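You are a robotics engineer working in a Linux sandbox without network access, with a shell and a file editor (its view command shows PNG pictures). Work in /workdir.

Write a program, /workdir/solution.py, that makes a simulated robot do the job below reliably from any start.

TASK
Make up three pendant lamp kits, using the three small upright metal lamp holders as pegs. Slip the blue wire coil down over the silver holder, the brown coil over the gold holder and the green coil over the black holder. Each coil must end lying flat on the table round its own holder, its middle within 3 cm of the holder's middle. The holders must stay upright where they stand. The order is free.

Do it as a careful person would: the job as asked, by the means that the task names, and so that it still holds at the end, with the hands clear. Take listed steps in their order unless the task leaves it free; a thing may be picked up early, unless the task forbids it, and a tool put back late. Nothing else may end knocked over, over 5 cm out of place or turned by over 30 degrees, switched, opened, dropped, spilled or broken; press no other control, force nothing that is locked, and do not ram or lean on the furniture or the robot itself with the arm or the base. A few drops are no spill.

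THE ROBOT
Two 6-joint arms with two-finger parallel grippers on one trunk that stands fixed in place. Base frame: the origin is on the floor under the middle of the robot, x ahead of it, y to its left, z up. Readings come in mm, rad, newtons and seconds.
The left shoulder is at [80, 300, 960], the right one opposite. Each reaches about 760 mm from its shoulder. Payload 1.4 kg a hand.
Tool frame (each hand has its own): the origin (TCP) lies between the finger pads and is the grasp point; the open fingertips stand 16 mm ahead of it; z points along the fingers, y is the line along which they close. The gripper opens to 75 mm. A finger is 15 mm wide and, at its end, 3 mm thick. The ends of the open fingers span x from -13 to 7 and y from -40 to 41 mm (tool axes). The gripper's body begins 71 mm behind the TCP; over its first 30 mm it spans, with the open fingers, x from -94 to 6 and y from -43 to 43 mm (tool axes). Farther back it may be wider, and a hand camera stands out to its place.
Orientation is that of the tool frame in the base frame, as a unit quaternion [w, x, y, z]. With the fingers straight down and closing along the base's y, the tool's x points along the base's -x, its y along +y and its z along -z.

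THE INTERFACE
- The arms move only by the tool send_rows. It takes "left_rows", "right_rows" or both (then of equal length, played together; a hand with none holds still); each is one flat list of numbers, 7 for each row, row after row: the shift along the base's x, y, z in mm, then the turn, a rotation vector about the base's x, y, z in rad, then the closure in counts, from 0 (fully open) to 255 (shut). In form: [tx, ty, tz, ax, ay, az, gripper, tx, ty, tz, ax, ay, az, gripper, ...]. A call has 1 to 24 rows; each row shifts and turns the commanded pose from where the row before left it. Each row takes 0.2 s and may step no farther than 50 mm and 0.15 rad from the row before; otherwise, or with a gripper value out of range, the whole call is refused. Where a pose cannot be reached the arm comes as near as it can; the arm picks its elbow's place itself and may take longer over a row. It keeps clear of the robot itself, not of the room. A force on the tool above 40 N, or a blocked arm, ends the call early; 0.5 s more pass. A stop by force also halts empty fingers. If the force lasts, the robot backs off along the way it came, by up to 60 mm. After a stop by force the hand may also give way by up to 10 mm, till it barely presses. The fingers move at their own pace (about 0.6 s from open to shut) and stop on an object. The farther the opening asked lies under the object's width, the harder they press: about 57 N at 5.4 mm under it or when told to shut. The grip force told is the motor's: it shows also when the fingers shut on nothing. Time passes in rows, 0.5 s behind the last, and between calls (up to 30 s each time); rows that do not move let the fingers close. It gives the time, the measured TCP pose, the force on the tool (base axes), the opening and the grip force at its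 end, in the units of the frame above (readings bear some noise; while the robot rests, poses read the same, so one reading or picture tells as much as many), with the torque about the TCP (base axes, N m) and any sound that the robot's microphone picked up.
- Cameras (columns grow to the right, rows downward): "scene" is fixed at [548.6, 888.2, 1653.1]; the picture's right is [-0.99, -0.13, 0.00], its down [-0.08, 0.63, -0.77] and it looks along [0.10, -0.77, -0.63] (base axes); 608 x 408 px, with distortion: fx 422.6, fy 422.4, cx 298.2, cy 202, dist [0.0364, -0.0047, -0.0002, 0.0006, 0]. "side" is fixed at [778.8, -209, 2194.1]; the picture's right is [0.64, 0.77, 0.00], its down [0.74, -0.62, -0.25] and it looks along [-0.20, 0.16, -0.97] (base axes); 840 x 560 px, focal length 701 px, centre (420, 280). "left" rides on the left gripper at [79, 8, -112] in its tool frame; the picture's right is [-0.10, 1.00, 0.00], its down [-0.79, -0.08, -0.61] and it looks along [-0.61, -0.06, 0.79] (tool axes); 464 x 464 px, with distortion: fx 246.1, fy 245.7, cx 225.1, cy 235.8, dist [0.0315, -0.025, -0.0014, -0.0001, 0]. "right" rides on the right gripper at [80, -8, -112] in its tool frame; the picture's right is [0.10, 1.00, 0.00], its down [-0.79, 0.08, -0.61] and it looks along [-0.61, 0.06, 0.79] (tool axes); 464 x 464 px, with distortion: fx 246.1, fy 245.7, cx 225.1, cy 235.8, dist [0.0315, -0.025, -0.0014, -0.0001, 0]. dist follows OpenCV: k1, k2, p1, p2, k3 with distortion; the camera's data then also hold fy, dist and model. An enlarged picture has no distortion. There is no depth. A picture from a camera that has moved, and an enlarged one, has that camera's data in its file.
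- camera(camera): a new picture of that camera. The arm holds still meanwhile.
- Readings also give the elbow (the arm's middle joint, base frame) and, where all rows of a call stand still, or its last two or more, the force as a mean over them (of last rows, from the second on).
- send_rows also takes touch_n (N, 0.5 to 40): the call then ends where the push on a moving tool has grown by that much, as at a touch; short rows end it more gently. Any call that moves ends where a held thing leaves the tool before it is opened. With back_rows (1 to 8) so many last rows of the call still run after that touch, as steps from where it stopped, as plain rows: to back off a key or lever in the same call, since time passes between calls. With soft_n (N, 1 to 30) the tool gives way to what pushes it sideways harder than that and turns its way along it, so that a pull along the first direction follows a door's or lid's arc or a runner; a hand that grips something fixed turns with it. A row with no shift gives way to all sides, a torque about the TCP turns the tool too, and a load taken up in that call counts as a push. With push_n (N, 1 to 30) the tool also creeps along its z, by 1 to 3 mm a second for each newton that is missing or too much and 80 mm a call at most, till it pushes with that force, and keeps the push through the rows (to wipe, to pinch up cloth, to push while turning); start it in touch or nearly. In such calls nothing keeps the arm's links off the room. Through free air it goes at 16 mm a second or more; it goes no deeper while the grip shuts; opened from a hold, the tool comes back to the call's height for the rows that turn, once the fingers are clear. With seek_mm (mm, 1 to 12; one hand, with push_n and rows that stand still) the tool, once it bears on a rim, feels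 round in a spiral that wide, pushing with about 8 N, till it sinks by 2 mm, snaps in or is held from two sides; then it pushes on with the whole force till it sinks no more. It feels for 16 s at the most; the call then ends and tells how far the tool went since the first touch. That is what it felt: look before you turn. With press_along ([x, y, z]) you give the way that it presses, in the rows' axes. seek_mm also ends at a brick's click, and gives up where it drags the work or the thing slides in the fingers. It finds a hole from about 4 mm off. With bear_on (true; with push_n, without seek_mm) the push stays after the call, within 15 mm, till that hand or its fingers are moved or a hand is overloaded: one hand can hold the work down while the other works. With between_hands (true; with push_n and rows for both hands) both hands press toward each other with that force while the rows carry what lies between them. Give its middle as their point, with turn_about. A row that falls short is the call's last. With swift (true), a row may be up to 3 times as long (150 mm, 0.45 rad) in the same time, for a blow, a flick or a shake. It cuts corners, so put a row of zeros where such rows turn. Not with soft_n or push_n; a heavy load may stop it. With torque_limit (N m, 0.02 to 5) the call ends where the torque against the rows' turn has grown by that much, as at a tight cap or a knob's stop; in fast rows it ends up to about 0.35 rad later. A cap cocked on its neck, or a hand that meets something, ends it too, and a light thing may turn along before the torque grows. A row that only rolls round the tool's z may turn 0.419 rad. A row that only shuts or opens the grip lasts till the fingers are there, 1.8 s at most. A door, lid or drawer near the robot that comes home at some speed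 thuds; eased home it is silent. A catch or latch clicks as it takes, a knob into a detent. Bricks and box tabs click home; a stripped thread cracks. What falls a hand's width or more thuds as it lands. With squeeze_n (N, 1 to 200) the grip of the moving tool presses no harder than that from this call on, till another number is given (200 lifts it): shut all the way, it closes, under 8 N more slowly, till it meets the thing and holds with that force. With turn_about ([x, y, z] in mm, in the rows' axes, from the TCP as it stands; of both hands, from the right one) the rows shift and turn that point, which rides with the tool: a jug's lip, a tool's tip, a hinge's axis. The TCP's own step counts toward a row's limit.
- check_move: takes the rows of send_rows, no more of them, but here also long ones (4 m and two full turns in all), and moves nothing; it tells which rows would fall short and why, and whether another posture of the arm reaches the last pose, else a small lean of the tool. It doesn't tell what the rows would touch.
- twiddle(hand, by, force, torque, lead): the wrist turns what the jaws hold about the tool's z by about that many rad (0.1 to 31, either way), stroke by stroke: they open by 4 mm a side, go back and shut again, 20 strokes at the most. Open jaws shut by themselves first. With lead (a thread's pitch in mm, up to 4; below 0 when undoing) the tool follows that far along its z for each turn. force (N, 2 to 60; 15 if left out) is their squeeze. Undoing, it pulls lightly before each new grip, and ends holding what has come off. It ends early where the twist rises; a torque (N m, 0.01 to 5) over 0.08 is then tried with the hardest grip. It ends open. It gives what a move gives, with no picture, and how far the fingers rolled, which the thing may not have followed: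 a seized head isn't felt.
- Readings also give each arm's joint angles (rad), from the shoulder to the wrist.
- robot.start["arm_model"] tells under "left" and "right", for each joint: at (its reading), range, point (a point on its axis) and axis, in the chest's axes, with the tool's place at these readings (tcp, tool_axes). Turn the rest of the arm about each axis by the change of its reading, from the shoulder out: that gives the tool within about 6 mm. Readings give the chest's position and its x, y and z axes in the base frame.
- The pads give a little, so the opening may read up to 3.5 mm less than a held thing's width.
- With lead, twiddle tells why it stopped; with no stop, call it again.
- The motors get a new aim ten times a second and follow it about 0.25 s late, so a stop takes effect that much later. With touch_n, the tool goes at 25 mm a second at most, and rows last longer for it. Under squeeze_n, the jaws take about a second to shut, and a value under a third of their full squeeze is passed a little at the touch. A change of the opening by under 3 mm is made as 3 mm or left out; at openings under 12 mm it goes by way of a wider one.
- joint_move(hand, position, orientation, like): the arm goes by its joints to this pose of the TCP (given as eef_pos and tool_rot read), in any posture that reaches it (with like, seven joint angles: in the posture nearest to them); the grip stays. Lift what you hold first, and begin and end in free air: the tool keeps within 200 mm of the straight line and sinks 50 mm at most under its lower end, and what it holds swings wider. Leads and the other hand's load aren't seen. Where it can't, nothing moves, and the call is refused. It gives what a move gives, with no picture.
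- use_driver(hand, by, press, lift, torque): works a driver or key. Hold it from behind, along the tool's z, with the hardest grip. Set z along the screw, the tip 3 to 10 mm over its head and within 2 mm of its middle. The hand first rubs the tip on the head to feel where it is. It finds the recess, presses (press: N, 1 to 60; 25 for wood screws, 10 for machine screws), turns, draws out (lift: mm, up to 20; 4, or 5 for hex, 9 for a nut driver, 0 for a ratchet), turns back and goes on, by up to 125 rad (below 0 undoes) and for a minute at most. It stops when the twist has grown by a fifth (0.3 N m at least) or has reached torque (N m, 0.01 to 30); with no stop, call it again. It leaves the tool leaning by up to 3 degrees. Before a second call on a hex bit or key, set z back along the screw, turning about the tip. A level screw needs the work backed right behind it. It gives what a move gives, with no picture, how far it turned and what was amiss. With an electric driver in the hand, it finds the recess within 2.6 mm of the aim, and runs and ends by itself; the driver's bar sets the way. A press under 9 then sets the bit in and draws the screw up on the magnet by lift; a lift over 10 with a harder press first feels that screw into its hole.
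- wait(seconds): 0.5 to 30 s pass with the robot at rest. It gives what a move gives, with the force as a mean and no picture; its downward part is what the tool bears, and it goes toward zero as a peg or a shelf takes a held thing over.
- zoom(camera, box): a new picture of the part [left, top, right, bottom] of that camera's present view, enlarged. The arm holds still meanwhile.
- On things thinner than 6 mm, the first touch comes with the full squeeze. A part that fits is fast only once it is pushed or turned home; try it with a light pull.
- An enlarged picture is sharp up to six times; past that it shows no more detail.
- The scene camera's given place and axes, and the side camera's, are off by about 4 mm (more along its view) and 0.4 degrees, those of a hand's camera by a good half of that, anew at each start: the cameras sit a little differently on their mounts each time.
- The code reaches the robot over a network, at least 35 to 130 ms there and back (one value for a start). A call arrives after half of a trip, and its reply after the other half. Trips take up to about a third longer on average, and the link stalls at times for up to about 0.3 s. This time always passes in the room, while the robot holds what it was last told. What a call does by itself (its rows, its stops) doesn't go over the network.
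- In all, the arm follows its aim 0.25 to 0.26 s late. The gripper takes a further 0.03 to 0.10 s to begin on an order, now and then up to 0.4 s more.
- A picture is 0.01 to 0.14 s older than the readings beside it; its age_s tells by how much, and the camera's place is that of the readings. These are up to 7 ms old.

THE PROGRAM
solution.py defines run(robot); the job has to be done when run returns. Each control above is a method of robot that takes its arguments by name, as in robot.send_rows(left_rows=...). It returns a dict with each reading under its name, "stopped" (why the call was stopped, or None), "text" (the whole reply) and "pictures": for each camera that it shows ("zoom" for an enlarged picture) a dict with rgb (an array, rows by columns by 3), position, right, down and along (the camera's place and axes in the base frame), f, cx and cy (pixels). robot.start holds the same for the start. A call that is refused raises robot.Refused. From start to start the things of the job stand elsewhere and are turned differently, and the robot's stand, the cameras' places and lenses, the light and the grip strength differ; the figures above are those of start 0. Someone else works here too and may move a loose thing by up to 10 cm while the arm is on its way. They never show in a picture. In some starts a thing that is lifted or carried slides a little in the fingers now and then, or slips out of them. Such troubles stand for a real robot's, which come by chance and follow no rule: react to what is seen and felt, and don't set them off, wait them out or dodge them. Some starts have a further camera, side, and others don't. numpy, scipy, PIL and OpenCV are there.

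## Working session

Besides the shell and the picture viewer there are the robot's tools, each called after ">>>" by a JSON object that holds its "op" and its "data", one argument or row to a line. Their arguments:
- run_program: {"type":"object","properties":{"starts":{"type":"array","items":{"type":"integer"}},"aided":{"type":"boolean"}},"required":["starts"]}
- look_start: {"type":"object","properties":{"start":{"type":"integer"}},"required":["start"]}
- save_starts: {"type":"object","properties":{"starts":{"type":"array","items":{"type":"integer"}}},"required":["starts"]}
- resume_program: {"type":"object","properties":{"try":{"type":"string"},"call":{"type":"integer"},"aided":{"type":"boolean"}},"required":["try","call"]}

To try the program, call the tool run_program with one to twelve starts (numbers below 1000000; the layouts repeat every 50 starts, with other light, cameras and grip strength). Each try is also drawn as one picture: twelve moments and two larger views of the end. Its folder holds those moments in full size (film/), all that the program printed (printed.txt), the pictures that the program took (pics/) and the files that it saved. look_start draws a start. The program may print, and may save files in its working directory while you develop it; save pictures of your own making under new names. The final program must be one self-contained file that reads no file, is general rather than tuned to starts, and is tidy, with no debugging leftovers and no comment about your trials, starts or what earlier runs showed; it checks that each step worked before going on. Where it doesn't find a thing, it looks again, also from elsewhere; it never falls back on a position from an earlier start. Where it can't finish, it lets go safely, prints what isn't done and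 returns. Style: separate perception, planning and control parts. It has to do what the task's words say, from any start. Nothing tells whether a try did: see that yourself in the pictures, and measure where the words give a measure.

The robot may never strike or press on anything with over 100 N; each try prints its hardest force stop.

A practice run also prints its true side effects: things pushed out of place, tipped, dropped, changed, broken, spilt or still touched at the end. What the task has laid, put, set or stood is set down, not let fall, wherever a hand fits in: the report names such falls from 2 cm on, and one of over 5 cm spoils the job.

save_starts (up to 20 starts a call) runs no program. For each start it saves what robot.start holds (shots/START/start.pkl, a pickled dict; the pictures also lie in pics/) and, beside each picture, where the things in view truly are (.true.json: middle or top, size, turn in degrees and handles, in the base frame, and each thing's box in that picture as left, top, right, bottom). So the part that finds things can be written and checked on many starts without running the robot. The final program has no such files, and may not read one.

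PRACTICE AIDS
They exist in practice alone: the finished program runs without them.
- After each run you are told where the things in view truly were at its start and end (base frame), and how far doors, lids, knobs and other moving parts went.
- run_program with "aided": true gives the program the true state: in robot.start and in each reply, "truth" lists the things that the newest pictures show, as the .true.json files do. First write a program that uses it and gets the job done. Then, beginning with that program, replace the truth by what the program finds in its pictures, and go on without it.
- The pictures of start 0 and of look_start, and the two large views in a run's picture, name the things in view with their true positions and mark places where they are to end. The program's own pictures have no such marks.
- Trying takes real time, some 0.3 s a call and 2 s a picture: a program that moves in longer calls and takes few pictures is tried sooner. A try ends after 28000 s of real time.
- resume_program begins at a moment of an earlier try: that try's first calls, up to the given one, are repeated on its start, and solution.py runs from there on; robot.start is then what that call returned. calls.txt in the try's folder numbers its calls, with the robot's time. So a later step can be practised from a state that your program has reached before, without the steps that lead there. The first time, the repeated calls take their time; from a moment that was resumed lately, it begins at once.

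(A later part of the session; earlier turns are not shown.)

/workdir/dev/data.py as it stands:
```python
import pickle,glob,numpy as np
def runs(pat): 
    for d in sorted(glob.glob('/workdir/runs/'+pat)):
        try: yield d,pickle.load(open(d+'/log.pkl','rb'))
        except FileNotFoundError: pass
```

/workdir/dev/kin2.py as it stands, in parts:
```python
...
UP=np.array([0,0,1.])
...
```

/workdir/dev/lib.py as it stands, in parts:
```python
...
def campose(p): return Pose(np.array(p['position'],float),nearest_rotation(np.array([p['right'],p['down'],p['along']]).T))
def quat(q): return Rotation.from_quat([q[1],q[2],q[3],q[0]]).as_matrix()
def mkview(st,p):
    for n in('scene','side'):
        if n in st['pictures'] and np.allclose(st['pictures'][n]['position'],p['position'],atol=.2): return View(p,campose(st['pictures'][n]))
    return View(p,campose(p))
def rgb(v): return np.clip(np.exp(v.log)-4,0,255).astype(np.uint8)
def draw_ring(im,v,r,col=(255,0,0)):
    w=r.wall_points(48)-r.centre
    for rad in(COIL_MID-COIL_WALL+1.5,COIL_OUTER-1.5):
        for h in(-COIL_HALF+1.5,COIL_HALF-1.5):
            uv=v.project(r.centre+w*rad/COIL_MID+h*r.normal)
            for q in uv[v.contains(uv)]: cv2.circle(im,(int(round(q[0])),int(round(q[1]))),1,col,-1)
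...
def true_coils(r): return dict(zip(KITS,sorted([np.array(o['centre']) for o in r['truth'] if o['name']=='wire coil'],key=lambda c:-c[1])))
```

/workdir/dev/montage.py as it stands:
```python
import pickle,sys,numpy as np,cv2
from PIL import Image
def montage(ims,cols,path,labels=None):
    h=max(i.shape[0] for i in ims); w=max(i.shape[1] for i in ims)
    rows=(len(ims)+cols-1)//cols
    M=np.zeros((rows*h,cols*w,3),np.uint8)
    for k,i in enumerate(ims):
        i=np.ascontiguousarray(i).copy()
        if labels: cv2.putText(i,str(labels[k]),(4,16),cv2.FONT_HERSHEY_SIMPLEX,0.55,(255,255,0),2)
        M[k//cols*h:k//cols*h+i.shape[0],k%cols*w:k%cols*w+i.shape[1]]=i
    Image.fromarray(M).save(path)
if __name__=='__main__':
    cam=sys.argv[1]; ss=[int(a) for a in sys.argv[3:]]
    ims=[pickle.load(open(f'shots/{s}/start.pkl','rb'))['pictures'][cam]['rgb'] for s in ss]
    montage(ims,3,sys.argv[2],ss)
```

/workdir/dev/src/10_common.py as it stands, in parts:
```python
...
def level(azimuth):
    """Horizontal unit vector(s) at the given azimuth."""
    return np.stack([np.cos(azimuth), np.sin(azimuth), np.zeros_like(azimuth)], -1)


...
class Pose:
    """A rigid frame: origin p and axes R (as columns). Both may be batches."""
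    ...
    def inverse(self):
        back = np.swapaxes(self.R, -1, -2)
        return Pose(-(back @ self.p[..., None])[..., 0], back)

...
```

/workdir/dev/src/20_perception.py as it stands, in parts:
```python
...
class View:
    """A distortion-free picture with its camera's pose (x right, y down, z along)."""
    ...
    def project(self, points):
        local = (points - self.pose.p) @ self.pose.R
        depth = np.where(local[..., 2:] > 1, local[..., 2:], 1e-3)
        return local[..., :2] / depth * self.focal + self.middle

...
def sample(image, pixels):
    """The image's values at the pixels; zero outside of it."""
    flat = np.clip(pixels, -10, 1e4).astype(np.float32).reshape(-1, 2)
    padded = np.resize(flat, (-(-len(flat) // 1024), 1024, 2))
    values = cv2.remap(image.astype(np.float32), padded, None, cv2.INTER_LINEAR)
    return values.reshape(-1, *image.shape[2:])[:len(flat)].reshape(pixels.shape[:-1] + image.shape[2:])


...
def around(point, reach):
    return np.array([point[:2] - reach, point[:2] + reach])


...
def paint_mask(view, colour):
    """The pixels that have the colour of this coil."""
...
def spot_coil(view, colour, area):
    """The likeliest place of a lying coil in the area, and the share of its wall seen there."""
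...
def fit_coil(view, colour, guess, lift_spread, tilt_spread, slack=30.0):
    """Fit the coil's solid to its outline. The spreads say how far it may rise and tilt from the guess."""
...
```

View /workdir/dev/v.png

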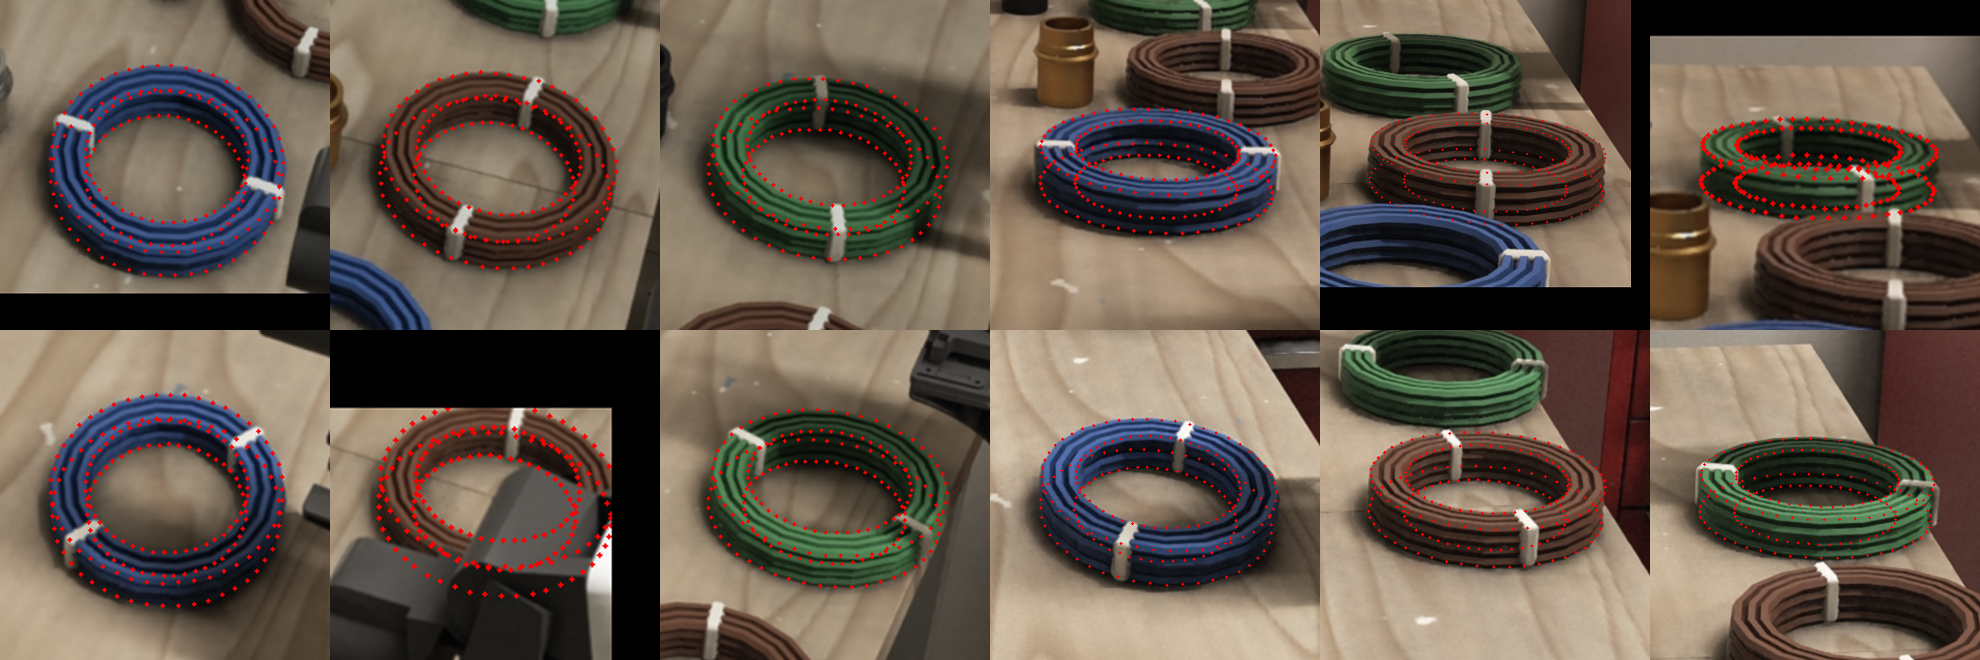

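```bash
cd /workdir/dev; cat > t3.py <<'E'
from lib import *
ims=[]
for d,L in runs('005*'):
    if d[-2:] not in('55','60','68','53','52','63'): continue
    st=L[0][1]; tc=true_coils(st)
    v=[mkview(st,r['pictures']['zoom']) for k,r in L if k=='tile_scene'][1]
    im=rgb(v); m=np.dstack([paint_mask(v,c) for c in('brown','green','blue')]).astype(np.uint8)*255
    ims+=[im,m]
    P=tc['brown']+65*level(np.arange(200)*.0314)+[0,0,8]
    print(d[-2:],np.percentile(sample(v.tint,v.project(P)),[25,50,75],axis=0).T.ravel(), np.median(sample(v.light,v.project(P)))-v.wood_light,v.wood_light, np.median((v.log[...,:2]-v.log[...,1:]-v.tint).reshape(-1,2),axis=0))
montage(ims,4,'v2.png')
E
python3 t3.py
```

```text
52 [ 0.11  0.2   0.24 -0.01  0.02  0.04] -0.5849066 4.8406572341918945 [0.15 0.21]
53 [-0.01  0.    0.12 -0.02 -0.    0.02] -0.39637518 5.009040355682373 [0.11 0.18]
55 [-0.08 -0.06 -0.04 -0.14 -0.1  -0.08] -0.58677244 4.934811115264893 [0.13 0.18]
60 [-0.09 -0.06 -0.03 -0.14 -0.12 -0.06] -0.66718054 4.8837971687316895 [0.13 0.19]
63 [0.   0.22 0.3  0.   0.03 0.11] -1.0950484 4.847541809082031 [0.13 0.2 ]
68 [-0.07 -0.05 -0.02 -0.12 -0.09 -0.05] -1.2547817 4.992498874664307 [0.1  0.15]
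```

View /workdir/dev/v2.png

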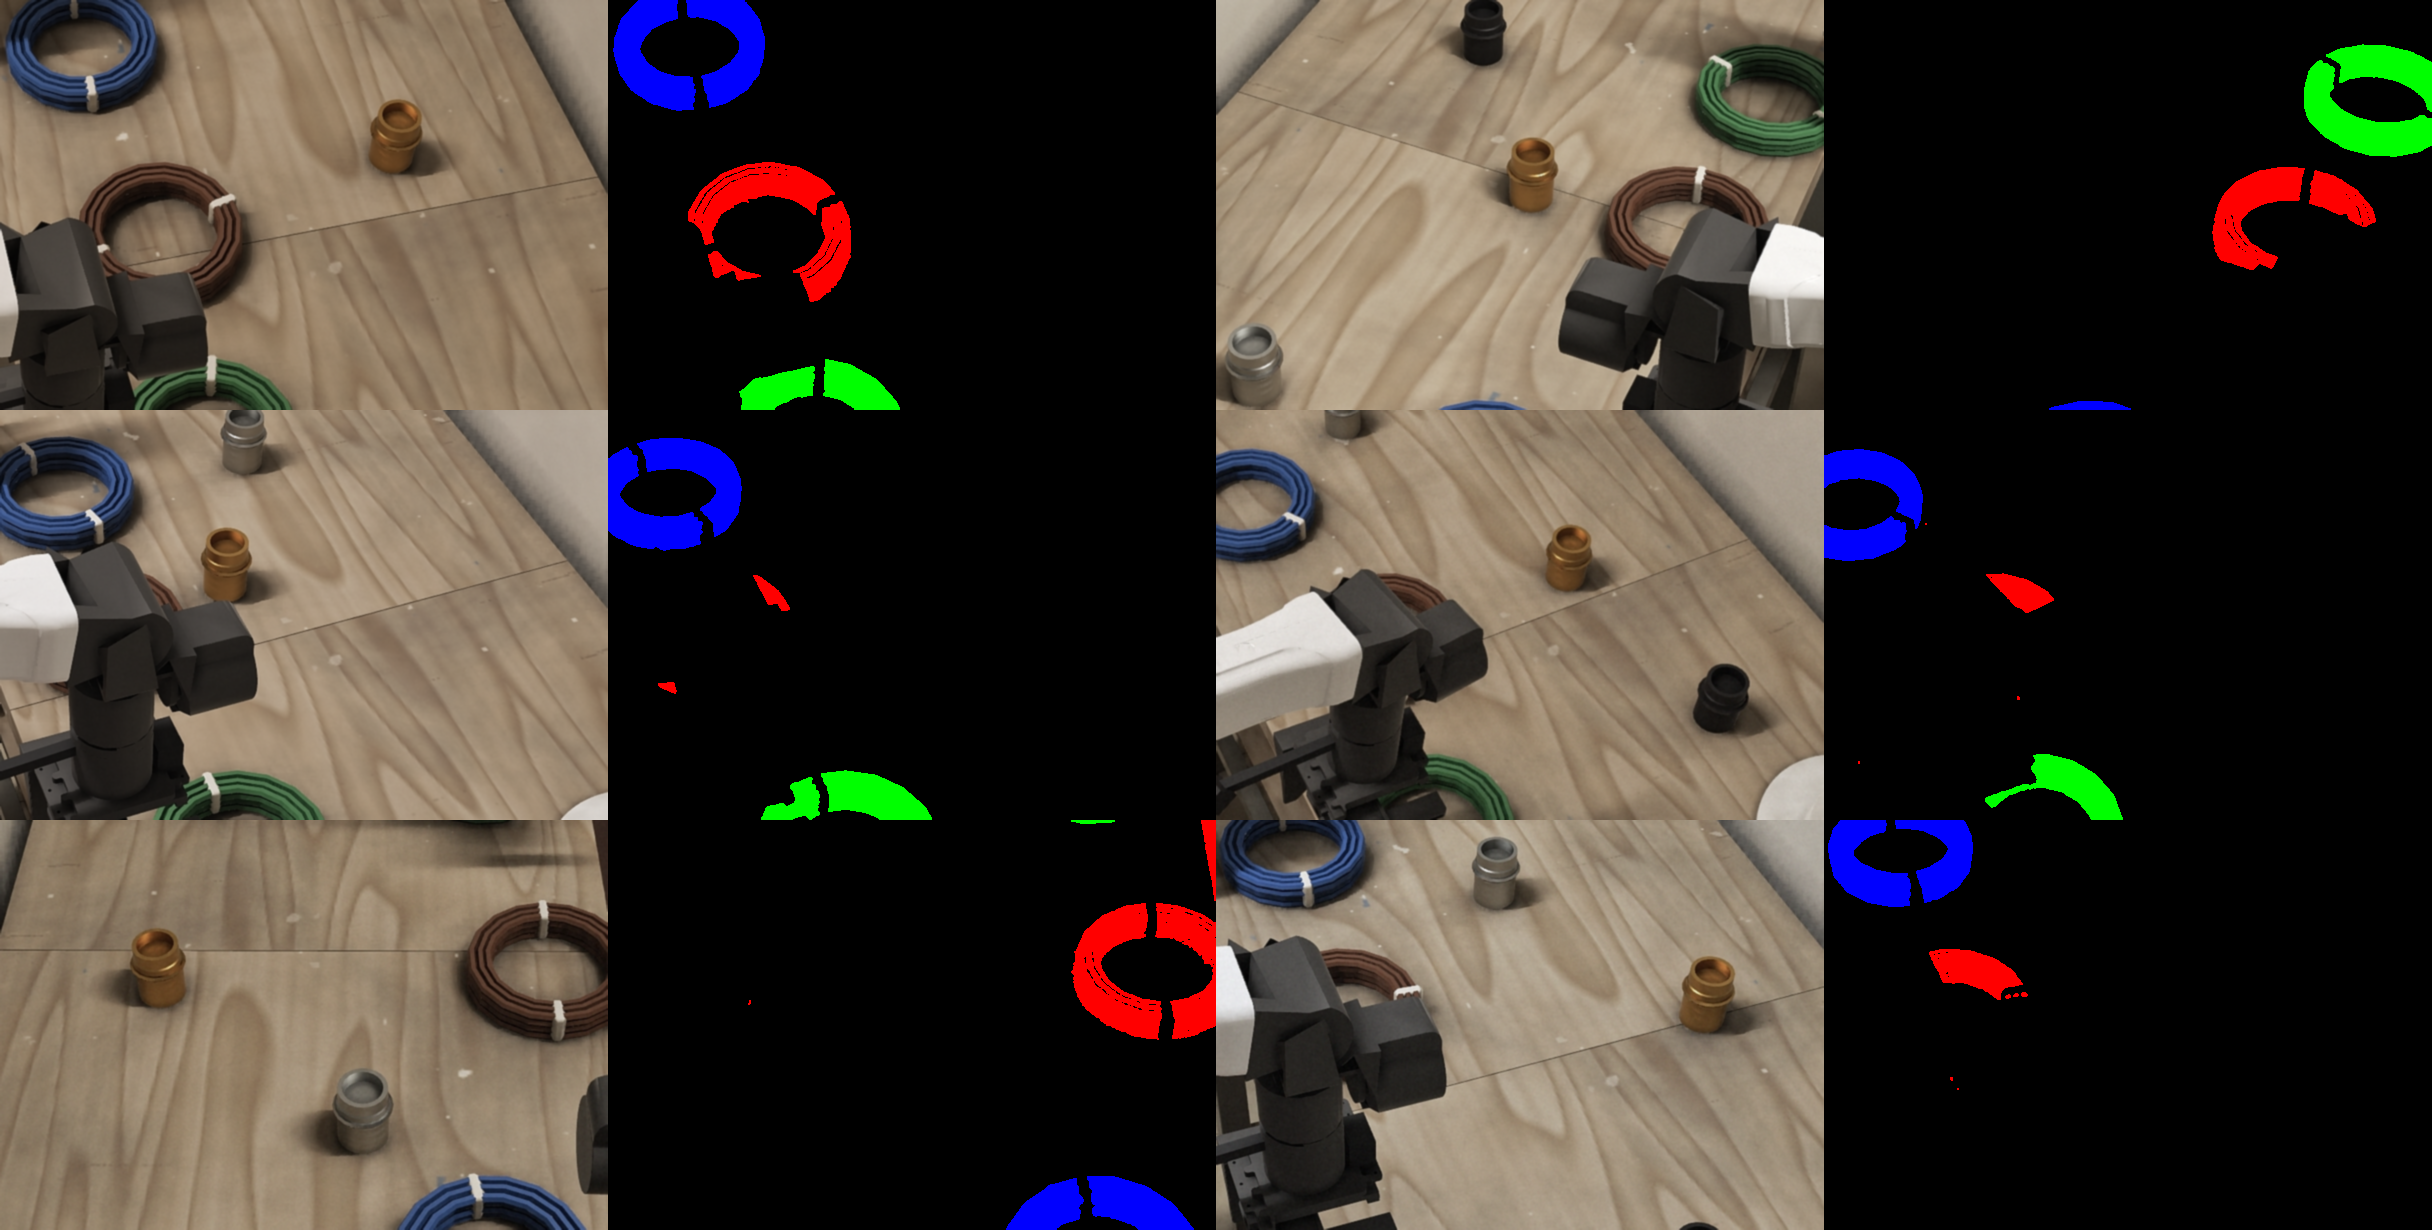

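```bash
cd /workdir/dev; cat > t4.py <<'E'
from lib import *
ims=[];lab=[]
rows=[]
for d,L in runs('005*'):
    st=L[0][1]; tc=true_coils(st)
    for k,r in L:
        if 'state' not in r: continue
        n,p,R=r['state']['cmd']; pic=r['pictures'][n]
        tool0=Pose(np.array(st[n+'_eef_pos']),quat(st[n+'_tool_rot'])); mount=tool0.inverse()@campose(st['pictures'][n])
        tool=Pose(np.array(r['state'][n+'_eef_pos']),quat(r['state'][n+'_tool_rot']))
        v=View(pic,tool@mount)
        col=min(tc,key=lambda c:np.linalg.norm(tc[c]-r['coil']))
        tr=[np.array(o['centre']) for o in r.get('truth',[]) if o['name']=='wire coil']
        tr=min(tr,key=lambda c:np.linalg.norm(c-r['coil'])) if tr else tc[col]
        t=time.time()
        g,s=spot_coil(v,col,around(tc[col],120))
        f=fit_coil(v,col,g,15,0.1)
        e=f.ring.centre-tr+[0,0,.5]
        print(d[-2:],n[0],col[:2],f's{s:.2f} sup{f.support:.2f} e',np.round(e,1),'n',np.round(f.ring.normal[:2]/DEG,1),'tool',np.round(e@tool.R,0),np.round(np.cross(UP,f.ring.normal)@tool.R/DEG,1),f'{time.time()-t:.1f}s', 'moved' if np.linalg.norm(tr-tc[col])>5 else '')
        if len(ims)<20 and d[-2:] in('50','53','52'):
            im=rgb(v); draw_ring(im,v,f.ring); ims.append(im)
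montage(ims,5,'v.png')
E
python3 t4.py
```

```text
50 l bl s0.96 sup0.96 e [-1.7 -4.   3.8] n [-0.8 -0.9] tool [ 2. -2. -5.] [-0.2 -1.2  0.1] 0.2s 
50 l bl s0.89 sup1.00 e [-0.9  3.   5.7] n [ 0.3 -1.2] tool [-0.  0. -6.] [-0.1  1.3  0.1] 0.1s 
50 l bl s0.82 sup1.00 e [-1.9 -0.2  7. ] n [-1.3 -0.9] tool [-3.  2. -7.] [-1.4 -0.1  0.7] 0.1s 
50 r gr s0.88 sup0.92 e [7.5 1.1 7. ] n [-4.9  1.1] tool [-7. -5. -6.] [ 4.5 -2.2 -0.6] 0.1s 
50 r gr s0.91 sup0.96 e [ 0.3 -8.2  1.9] n [-4.3  1.8] tool [-5. -7. -1.] [-0.9 -4.6  0.1] 0.1s 
50 r gr s0.82 sup0.75 e [ 1.1 -9.1  8.7] n [-4.4  1.3] tool [-11.  -0.  -6.] [-3.3 -3.2 -0.2] 0.1s 
50 r br s0.92 sup1.00 e [1.6 2.7 4.1] n [-5.4  0.2] tool [-1.  3. -4.] [-1.6 -5.1  0.3] 0.1s 
50 r br s0.86 sup1.00 e [ 5.4 10.9  9.7] n [-4.6 -1.5] tool [-14.  -3.  -6.] [ 4.  -2.3 -1.1] 0.1s 
50 r br s0.77 sup1.00 e [ 1.1 10.1 19.8] n [-4.3 -0.9] tool [-13. -12. -14.] [ 4.3 -0.7 -0.3] 0.2s 
52 l bl s0.60 sup0.67 e [ 7.7 -4.9  3.2] n [-2.3  0.5] tool [-8.  5. -3.] [-1.9 -1.3  0.2] 0.1s moved
52 l bl s0.84 sup0.96 e [2.3 3.3 2. ] n [-1.  -2.2] tool [-4.  1. -0.] [-0.9 -2.2  0.4] 0.1s moved
52 l bl s0.88 sup0.96 e [1.9 2.9 2.5] n [-1.5 -2. ] tool [-4. -2. -1.] [ 0.8 -2.2  0.8] 0.1s moved
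52 r gr s0.94 sup0.88 e [2.7 6.9 1.8] n [-2.2 -3.7] tool [-8. -1.  1.] [ 1.2 -4.2 -0.5] 0.1s 
52 r gr s0.89 sup0.96 e [ 7.3 -3.   2.4] n [-4.1 -1.7] tool [-8.  3. -1.] [-4.1 -1.7  0.5] 0.1s 
52 r gr s0.89 sup1.00 e [ 7.7 -3.8  7. ] n [-4.1 -1.2] tool [-8.  6. -5.] [-3.9 -1.4 -0.7] 0.1s 
52 r br s0.92 sup0.96 e [5.  7.6 3.6] n [-2.8 -4.2] tool [-4.  8. -2.] [-4.5 -1.8  1.4] 0.1s 
52 r br s0.91 sup0.96 e [-2.6 12.6  1.5] n [-0.7 -4.4] tool [-12.   4.   2.] [ 0.2 -4.5 -0. ] 0.1s 
52 r br s0.88 sup0.96 e [-2.3 12.9  5.6] n [-0.5 -4.9] tool [-13.  -3.  -3.] [ 1.7 -3.7  2.7] 0.1s 
53 l bl s0.89 sup0.92 e [2.7 3.  3.2] n [-2.5  0.1] tool [-4. -2. -3.] [ 2.4 -0.7 -0. ] 0.1s 
53 l bl s0.87 sup0.71 e [-1.5  3.3  5. ] n [0.3 1. ] tool [ 1. -0. -6.] [ 0.5 -0.8 -0.3] 0.2s 
53 l bl s0.95 sup1.00 e [-0.1 -4.3  3. ] n [-2.   1.1] tool [-4. -1. -4.] [-1.  -1.7 -1.1] 0.1s 
53 r gr s0.93 sup1.00 e [-1.5 -1.6  3.7] n [-0.1 -2.4] tool [ 1.  0. -4.] [-1.  -2.1  0.3] 0.1s 
53 r gr s0.90 sup0.75 e [1.  1.2 4.6] n [-0.3  0.8] tool [ 1.  1. -5.] [-0.2 -0.8  0. ] 0.1s 
53 r gr s0.86 sup0.92 e [-1.   4.2  5.4] n [0.  0.3] tool [ 2.  3. -6.] [ 0.1 -0.2 -0.1] 0.1s 
53 r br s0.95 sup1.00 e [-3.2  3.6  5.1] n [-0.1 -1. ] tool [ 3. -1. -7.] [-0.6  0.8  0.2] 0.1s 
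53 r br s0.92 sup0.96 e [-3.2  0.4  3. ] n [-0.5 -1.7] tool [ 0.  3. -3.] [-0.1 -1.7  0. ] 0.1s 
53 r br s0.93 sup0.88 e [-2.5 -0.1  4. ] n [-1.2 -1. ] tool [ 0.  1. -4.] [ 1.  -1.2  0.2] 0.2s 
54 l bl s0.90 sup0.92 e [ 1.9 -4.2  1.8] n [-2.6  2.2] tool [-5. -1. -1.] [-0.8 -3.3  0.1] 0.1s 
54 l bl s0.92 sup1.00 e [-2.4 -4.9  3.4] n [-0.6  1.2] tool [ 3. -2. -6.] [ 1.1  0.4 -0.6] 0.1s 
54 l bl s0.93 sup1.00 e [ 1.2 -5.9  6.1] n [-2.   0.1] tool [ 4. -5. -6.] [ 1.9 -0.3 -0.5] 0.1s 
54 l br s0.94 sup1.00 e [-0.7 -7.2  4.5] n [-1.9  2.6] tool [-8. -3. -1.] [-0.7 -3.1  0.3] 0.1s 
54 l br s0.88 sup0.96 e [-6.1 -2.9  5.5] n [-0.3  1.4] tool [ 2. -2. -8.] [ 1.2 -0.1 -0.8] 0.1s 
54 l br s0.89 sup0.92 e [-3.7 -3.6  9. ] n [-2.1  3.8] tool [ 3. -7. -7.] [ 4.2 -1.1 -0.2] 0.1s 
54 r gr s0.82 sup0.96 e [11.7 -3.1  8.6] n [-6.3  1.1] tool [-13.   6.  -3.] [-3.5 -5.1  1.7] 0.2s 
54 r gr s0.86 sup0.88 e [9.2 1.6 8.4] n [-4.5 -0.2] tool [-6. -9. -6.] [ 3.9 -0.5 -2.1] 0.1s 
54 r gr s0.79 sup0.88 e [10.  10.4 11.5] n [-6.5 -1.2] tool [-17.  -3.  -6.] [ 3.7 -5.3  1.5] 0.1s 
55 l bl s0.92 sup1.00 e [-2.1 -8.1 -8.7] n [3.8 2.2] tool [-5. -2. 11.] [ 3.5 -2.3 -1.3] 0.1s 
55 l bl s0.66 sup1.00 e [-22.9  -3.  -14.5] n [6.6 0.7] tool [18. 19.  8.] [-5.   3.8  2. ] 0.1s 
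55 l bl s0.51 sup0.71 e [-17.4  -0.1 -19. ] n [ 4.7 -0.6] tool [21. 14.  6.] [-3.1  3.6  0.7] 0.1s 
55 l br s0.75 sup1.00 e [ -0.8   4.6 -10.5] n [ 3.1 -0.1] tool [ 9. -1.  7.] [ 2.7 -0.3 -1.5] 0.1s 
55 l br s0.58 sup0.96 e [-14.4  21.  -14.5] n [ 4.2 -2.7] tool [22. 19.  4.] [-1.9  4.5  1. ] 0.1s 
55 l br s0.95 sup1.00 e [-14.6   7.   -5.3] n [2.2 1.1] tool [13. 11. -2.] [ 0.7  2.  -1.4] 0.1s 
55 r gr s0.91 sup0.96 e [-1.2 -1.1  2.1] n [-1.3  0.4] tool [ 0. -2. -2.] [-0.4 -1.3  0. ] 0.1s 
55 r gr s0.94 sup0.88 e [-1.6 -1.5  2.8] n [-1.5 -0.5] tool [ 1.  0. -3.] [ 0.8 -1.4 -0.3] 0.2s 
55 r gr s0.79 sup0.88 e [ 0.8 -4.2  4. ] n [-1.7 -0.3] tool [ 2. -4. -4.] [ 1.4 -0.8 -0.4] 0.1s 
56 l bl s0.93 sup1.00 e [2.3 5.6 1.5] n [-1.7 -1.8] tool [ 5.  3. -3.] [-1.9  1.5  0.5] 0.1s 
56 l bl s0.92 sup0.96 e [8.6 5.8 2.9] n [-3.1 -1. ] tool [-10.   0.   3.] [ 0.7 -3.1 -0.4] 0.1s 
56 l bl s0.92 sup1.00 e [8.4 6.3 4.2] n [-2.8 -1. ] tool [-11.  -2.   2.] [ 1.3 -2.6  0.1] 0.1s 
56 r gr s0.79 sup0.92 e [ 2.4 -1.3 -1.7] n [0.1 0.2] tool [ 1. -3.  2.] [ 0.   0.2 -0. ] 0.1s 
56 r gr s0.96 sup1.00 e [-1.2 -3.5 -1.9] n [0.1 1.8] tool [-1. -3.  3.] [ 1.  -1.4 -0.6] 0.1s 
56 r gr s0.95 sup1.00 e [ 0.9 -1.4 -6.8] n [-0.4  0.9] tool [-2. -4.  6.] [ 0.  -0.8 -0.6] 0.1s 
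56 r br s0.94 sup0.96 e [ 1.7 -3.4 -2.6] n [-1.3  0.8] tool [-1. -3.  3.] [ 0.3 -1.5 -0.1] 0.1s 
56 r br s0.90 sup0.88 e [ 2.5  3.  -1.1] n [-0.3  0.1] tool [-3. -1.  3.] [ 0.3  0.  -0.2] 0.1s 
56 r br s0.93 sup0.92 e [4.  1.5 1.9] n [-1.5  1.2] tool [-2. -4.  1.] [ 1.6  0.7 -0.9] 0.3s 
57 l bl s0.86 sup0.92 e [6.2 2.8 6.6] n [-4.3 -0.6] tool [-5. -5. -6.] [ 3.7 -2.3 -0. ] 0.1s 
57 l bl s0.91 sup0.92 e [-1.9  2.4  6.5] n [-3.7  1.2] tool [ 2. -0. -7.] [-2.4 -3.   0.3] 0.1s 
57 l bl s0.85 sup1.00 e [-3.4 -1.7  8.8] n [-3.4  2. ] tool [-2. -0. -9.] [-1.4 -3.6 -1. ] 0.1s 
57 l br s0.92 sup0.96 e [-0.2  0.1  8. ] n [-1.6  2.9] tool [-3. -0. -8.] [-2.  -2.4  0.7] 0.1s 
57 l br s0.85 sup0.88 e [ 5.2 -6.6 10.3] n [-3.6  2.6] tool [ -4.  -8. -10.] [ 4.  -1.7 -1. ] 0.1s 
57 l br s0.80 sup1.00 e [ 3.3 -3.8 17.5] n [-2.8  2.9] tool [  1. -13. -13.] [ 4.   0.4 -0.3] 0.2s 
57 r gr s0.87 sup0.88 e [-0.2 -4.5  2.2] n [0.  1.1] tool [ 3. -2. -4.] [ 0.4  0.9 -0.2] 0.2s 
57 r gr s0.95 sup0.92 e [ 0.9 -5.4  0.7] n [-0.1  2. ] tool [-5. -2.  1.] [ 0.9 -1.8 -0.3] 0.2s 
57 r gr s0.94 sup0.96 e [ 1.  -4.8 -2.6] n [-0.3  1.8] tool [-4. -4.  2.] [ 0.8 -1.3 -1.1] 0.1s 
58 l bl s0.88 sup1.00 e [ 2.9 -1.5  1.7] n [-0.3  2.9] tool [-3. -3. -0.] [ 2.3  1.  -1.6] 0.1s 
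58 l bl s0.93 sup0.92 e [-0.1 -1.2 -1.5] n [0.7 3. ] tool [-1. -0.  2.] [ 0.5 -3.  -0.2] 0.1s 
58 l bl s0.72 sup0.83 e [ 0.7 -3.5 -2.4] n [0.4 2.5] tool [-2. -2.  3.] [ 0.4 -2.  -1.6] 0.1s 
58 r gr s0.84 sup1.00 e [-0.6 11.8  4.5] n [-2.2 -1.5] tool [  7.   3. -10.] [-2.1  0.8  1.4] 0.1s 
58 r gr s0.85 sup0.96 e [5.1 2.2 7.2] n [-3.9 -2.6] tool [-8. -3. -4.] [ 1.5 -4.4 -0.8] 0.1s 
58 r gr s0.74 sup0.96 e [ 5.5  4.9 11. ] n [-4.2 -2.4] tool [-11.  -6.  -5.] [ 3.1 -3.6 -0.7] 0.1s 
58 r br s0.79 sup0.92 e [ 1.6 11.2 10.7] n [-3.3 -3.4] tool [-15.   1.  -3.] [ 2.  -4.  -1.3] 0.1s 
58 r br s0.79 sup0.83 e [-2.4 11.2  8.1] n [-3.4 -2.6] tool [  2.   9. -11.] [-3.3 -1.8  2. ] 0.1s 
58 r br s0.60 sup0.83 e [-4.  13.4 14.6] n [-2.8 -3.2] tool [  6.  12. -15.] [-3.3  0.7  2.6] 0.1s 
59 l bl s0.92 sup0.92 e [-4.  -1.  -1.9] n [-1.1 -2.6] tool [3. 3. 1.] [-0.5 -2.8  0.1] 0.1s 
59 l bl s0.86 sup0.92 e [2.2 3.4 0.7] n [-0.3 -1.6] tool [ 3.  1. -2.] [ 0.   1.6 -0. ] 0.1s 
59 l bl s0.84 sup1.00 e [4.9 6.4 5.6] n [-1.9 -3.2] tool [ 3.  8. -4.] [-2.1  2.2  2.1] 0.1s 
59 l br s0.87 sup1.00 e [-5.3 -0.7  3.9] n [-0.5 -2.6] tool [ 2.  2. -6.] [-1.7 -1.8  1.1] 0.1s 
59 l br s0.94 sup0.96 e [4.1 0.2 5.3] n [-2.6 -0.6] tool [-0.  4. -5.] [-2.3  1.1  0.6] 0.1s 
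59 l br s0.93 sup0.92 e [6.1 1.1 6.5] n [-3.2 -0.8] tool [ 2.  7. -5.] [-2.3  1.9  1.3] 0.1s 
59 r gr s0.88 sup0.92 e [2.8 4.  7.2] n [-3.8 -1.2] tool [ 2.  4. -7.] [-3.9 -0.5  0.2] 0.2s 
59 r gr s0.81 sup0.96 e [ 0.7 -4.9  5.3] n [-1.  -2.3] tool [ 2.  0. -7.] [ 1.2 -2.1 -0.7] 0.1s 
59 r gr s0.93 sup1.00 e [-0.5  2.4  8.4] n [-2.3 -3.3] tool [-3. -4. -7.] [ 2.7 -2.8  1.2] 0.1s 
60 l bl s0.88 sup0.96 e [  3.6 -15.6   8. ] n [-2.6  3.1] tool [-17.   5.  -2.] [-2.6 -2.9  1.1] 0.1s 
60 l bl s0.95 sup0.92 e [ 0.7 -7.6  4.2] n [-1.7  2.4] tool [ 5. -4. -6.] [ 2.4  1.5 -0.7] 0.1s 
60 l bl s0.81 sup1.00 e [ 1.2 -1.5 10.6] n [-3.2 -0.1] tool [-5. -5. -8.] [ 1.8 -2.7  0.2] 0.1s 
60 l br s0.71 sup0.79 e [ -7.4 -11.6  10.9] n [-0.6  3.1] tool [  7.  -8. -14.] [ 2.9  0.6 -1. ] 0.1s moved
60 l br s0.62 sup0.79 e [ -6.6 -15.5  20.1] n [-2.8  3.1] tool [-24.  -2. -10.] [-3.1 -2.3  1.6] 0.1s moved
60 l br s0.84 sup0.83 e [-10.5 -20.5  11.1] n [-1.5  2.2] tool [-24.  -1.  -9.] [-2.2 -1.6 -0.2] 0.1s moved
60 r gr s0.88 sup0.96 e [4.4 1.6 4. ] n [-5.4  1.7] tool [-4. -2. -4.] [ 4.9 -2.7 -0.1] 0.1s 
60 r gr s0.85 sup1.00 e [ 8.1 -3.   6.6] n [-4.4  2.6] tool [-9.  6. -3.] [-2.5 -4.3  1.4] 0.1s 
60 r gr s0.95 sup1.00 e [ 2.5 -9.  -3.4] n [-2.6  2. ] tool [-8. -6.  1.] [-0.2 -3.  -1.4] 0.1s 
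63 l bl s0.95 sup0.92 e [ 2.9 -0.7 -4.4] n [-0.   0.5] tool [ 0. -3.  5.] [ 0.3  0.3 -0.1] 0.1s 
63 l bl s0.92 sup0.92 e [-5.6  0.2 -3.9] n [ 1.1 -0.1] tool [ 4. -5.  3.] [ 0.8  0.7 -0.3] 0.1s 
63 l bl s0.90 sup0.96 e [-1.6  3.3 -9.2] n [1.7 1.4] tool [ 4. -7.  5.] [ 1.1 -1.3 -1.3] 0.2s 
63 r gr s0.95 sup0.96 e [ 1.3 -1.7  2. ] n [-0.6  0.5] tool [-3.  1. -1.] [-0.3 -0.7  0.2] 0.1s moved
63 r gr s0.61 sup0.71 e [ 0.9  1.9 -0.6] n [-0.8 -0.2] tool [-2.  1.  1.] [ 0.3 -0.8 -0. ] 0.2s moved
63 r gr s0.48 sup0.38 e [ 1.2 -2.4  7.3] n [-1.4 -1.1] tool [-1. -6. -4.] [ 1.  -1.3  0.5] 0.1s moved
63 r br s0.81 sup0.83 e [-1.8  4.5  4.1] n [-0.9 -1.4] tool [ 1.  4. -5.] [-1.4 -0.6  0.8] 0.1s 
63 r br s0.83 sup0.96 e [-1.   5.4  2.9] n [-0.  -1.7] tool [-6. -0. -2.] [ 0.5 -1.7 -0.1] 0.1s 
63 r br s0.75 sup0.92 e [-2.6  5.5  5.1] n [-0.3 -1.7] tool [-7.  1. -3.] [ 0.2 -1.5  0.8] 0.1s 
68 l bl s0.90 sup0.96 e [-3.8  0.4 -1.9] n [-2.4  1.4] tool [ 2. -3.  2.] [-1.8 -2.1  0. ] 0.1s 
68 l bl s0.93 sup0.88 e [ 6.1  1.6 -0.9] n [-2.2  1.4] tool [-4. -4.  2.] [ 2.5 -0.  -0.8] 0.1s 
68 l bl s0.83 sup1.00 e [ 6.3 -1.5  6.3] n [-1.4  1.8] tool [-3. -8. -0.] [ 1.8  0.5 -1.4] 0.1s 
68 l br s0.92 sup0.83 e [ 1.2 -5.5  3.4] n [-0.7  2.5] tool [-2. -6. -3.] [ 2.1 -0.4 -1.3] 0.1s 
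68 l br s0.92 sup0.92 e [-6.  -0.3 -0.6] n [-0.   2.3] tool [-1. -6.  1.] [-0.2 -2.2  0. ] 0.1s 
68 l br s0.95 sup1.00 e [-4.  -2.4 -2.4] n [-1.2  3. ] tool [-1. -5. -0.] [-0.6 -2.6 -1.8] 0.1s 
68 r gr s0.95 sup0.92 e [-3.4 -4.3 -2. ] n [0.4 3.4] tool [-3. -4.  3.] [ 0.5 -3.4 -0.2] 0.1s 
68 r gr s0.91 sup0.92 e [ 2.7 -2.3 -2.3] n [-0.8  0.4] tool [ 1. -4.  2.] [ 0.8 -0.1 -0.3] 0.2s 
68 r gr s0.92 sup0.96 e [ 2.7 -3.5  2.9] n [-1.7  2.6] tool [-1. -5. -1.] [ 3.1 -0.2 -0. ] 0.1s 
```

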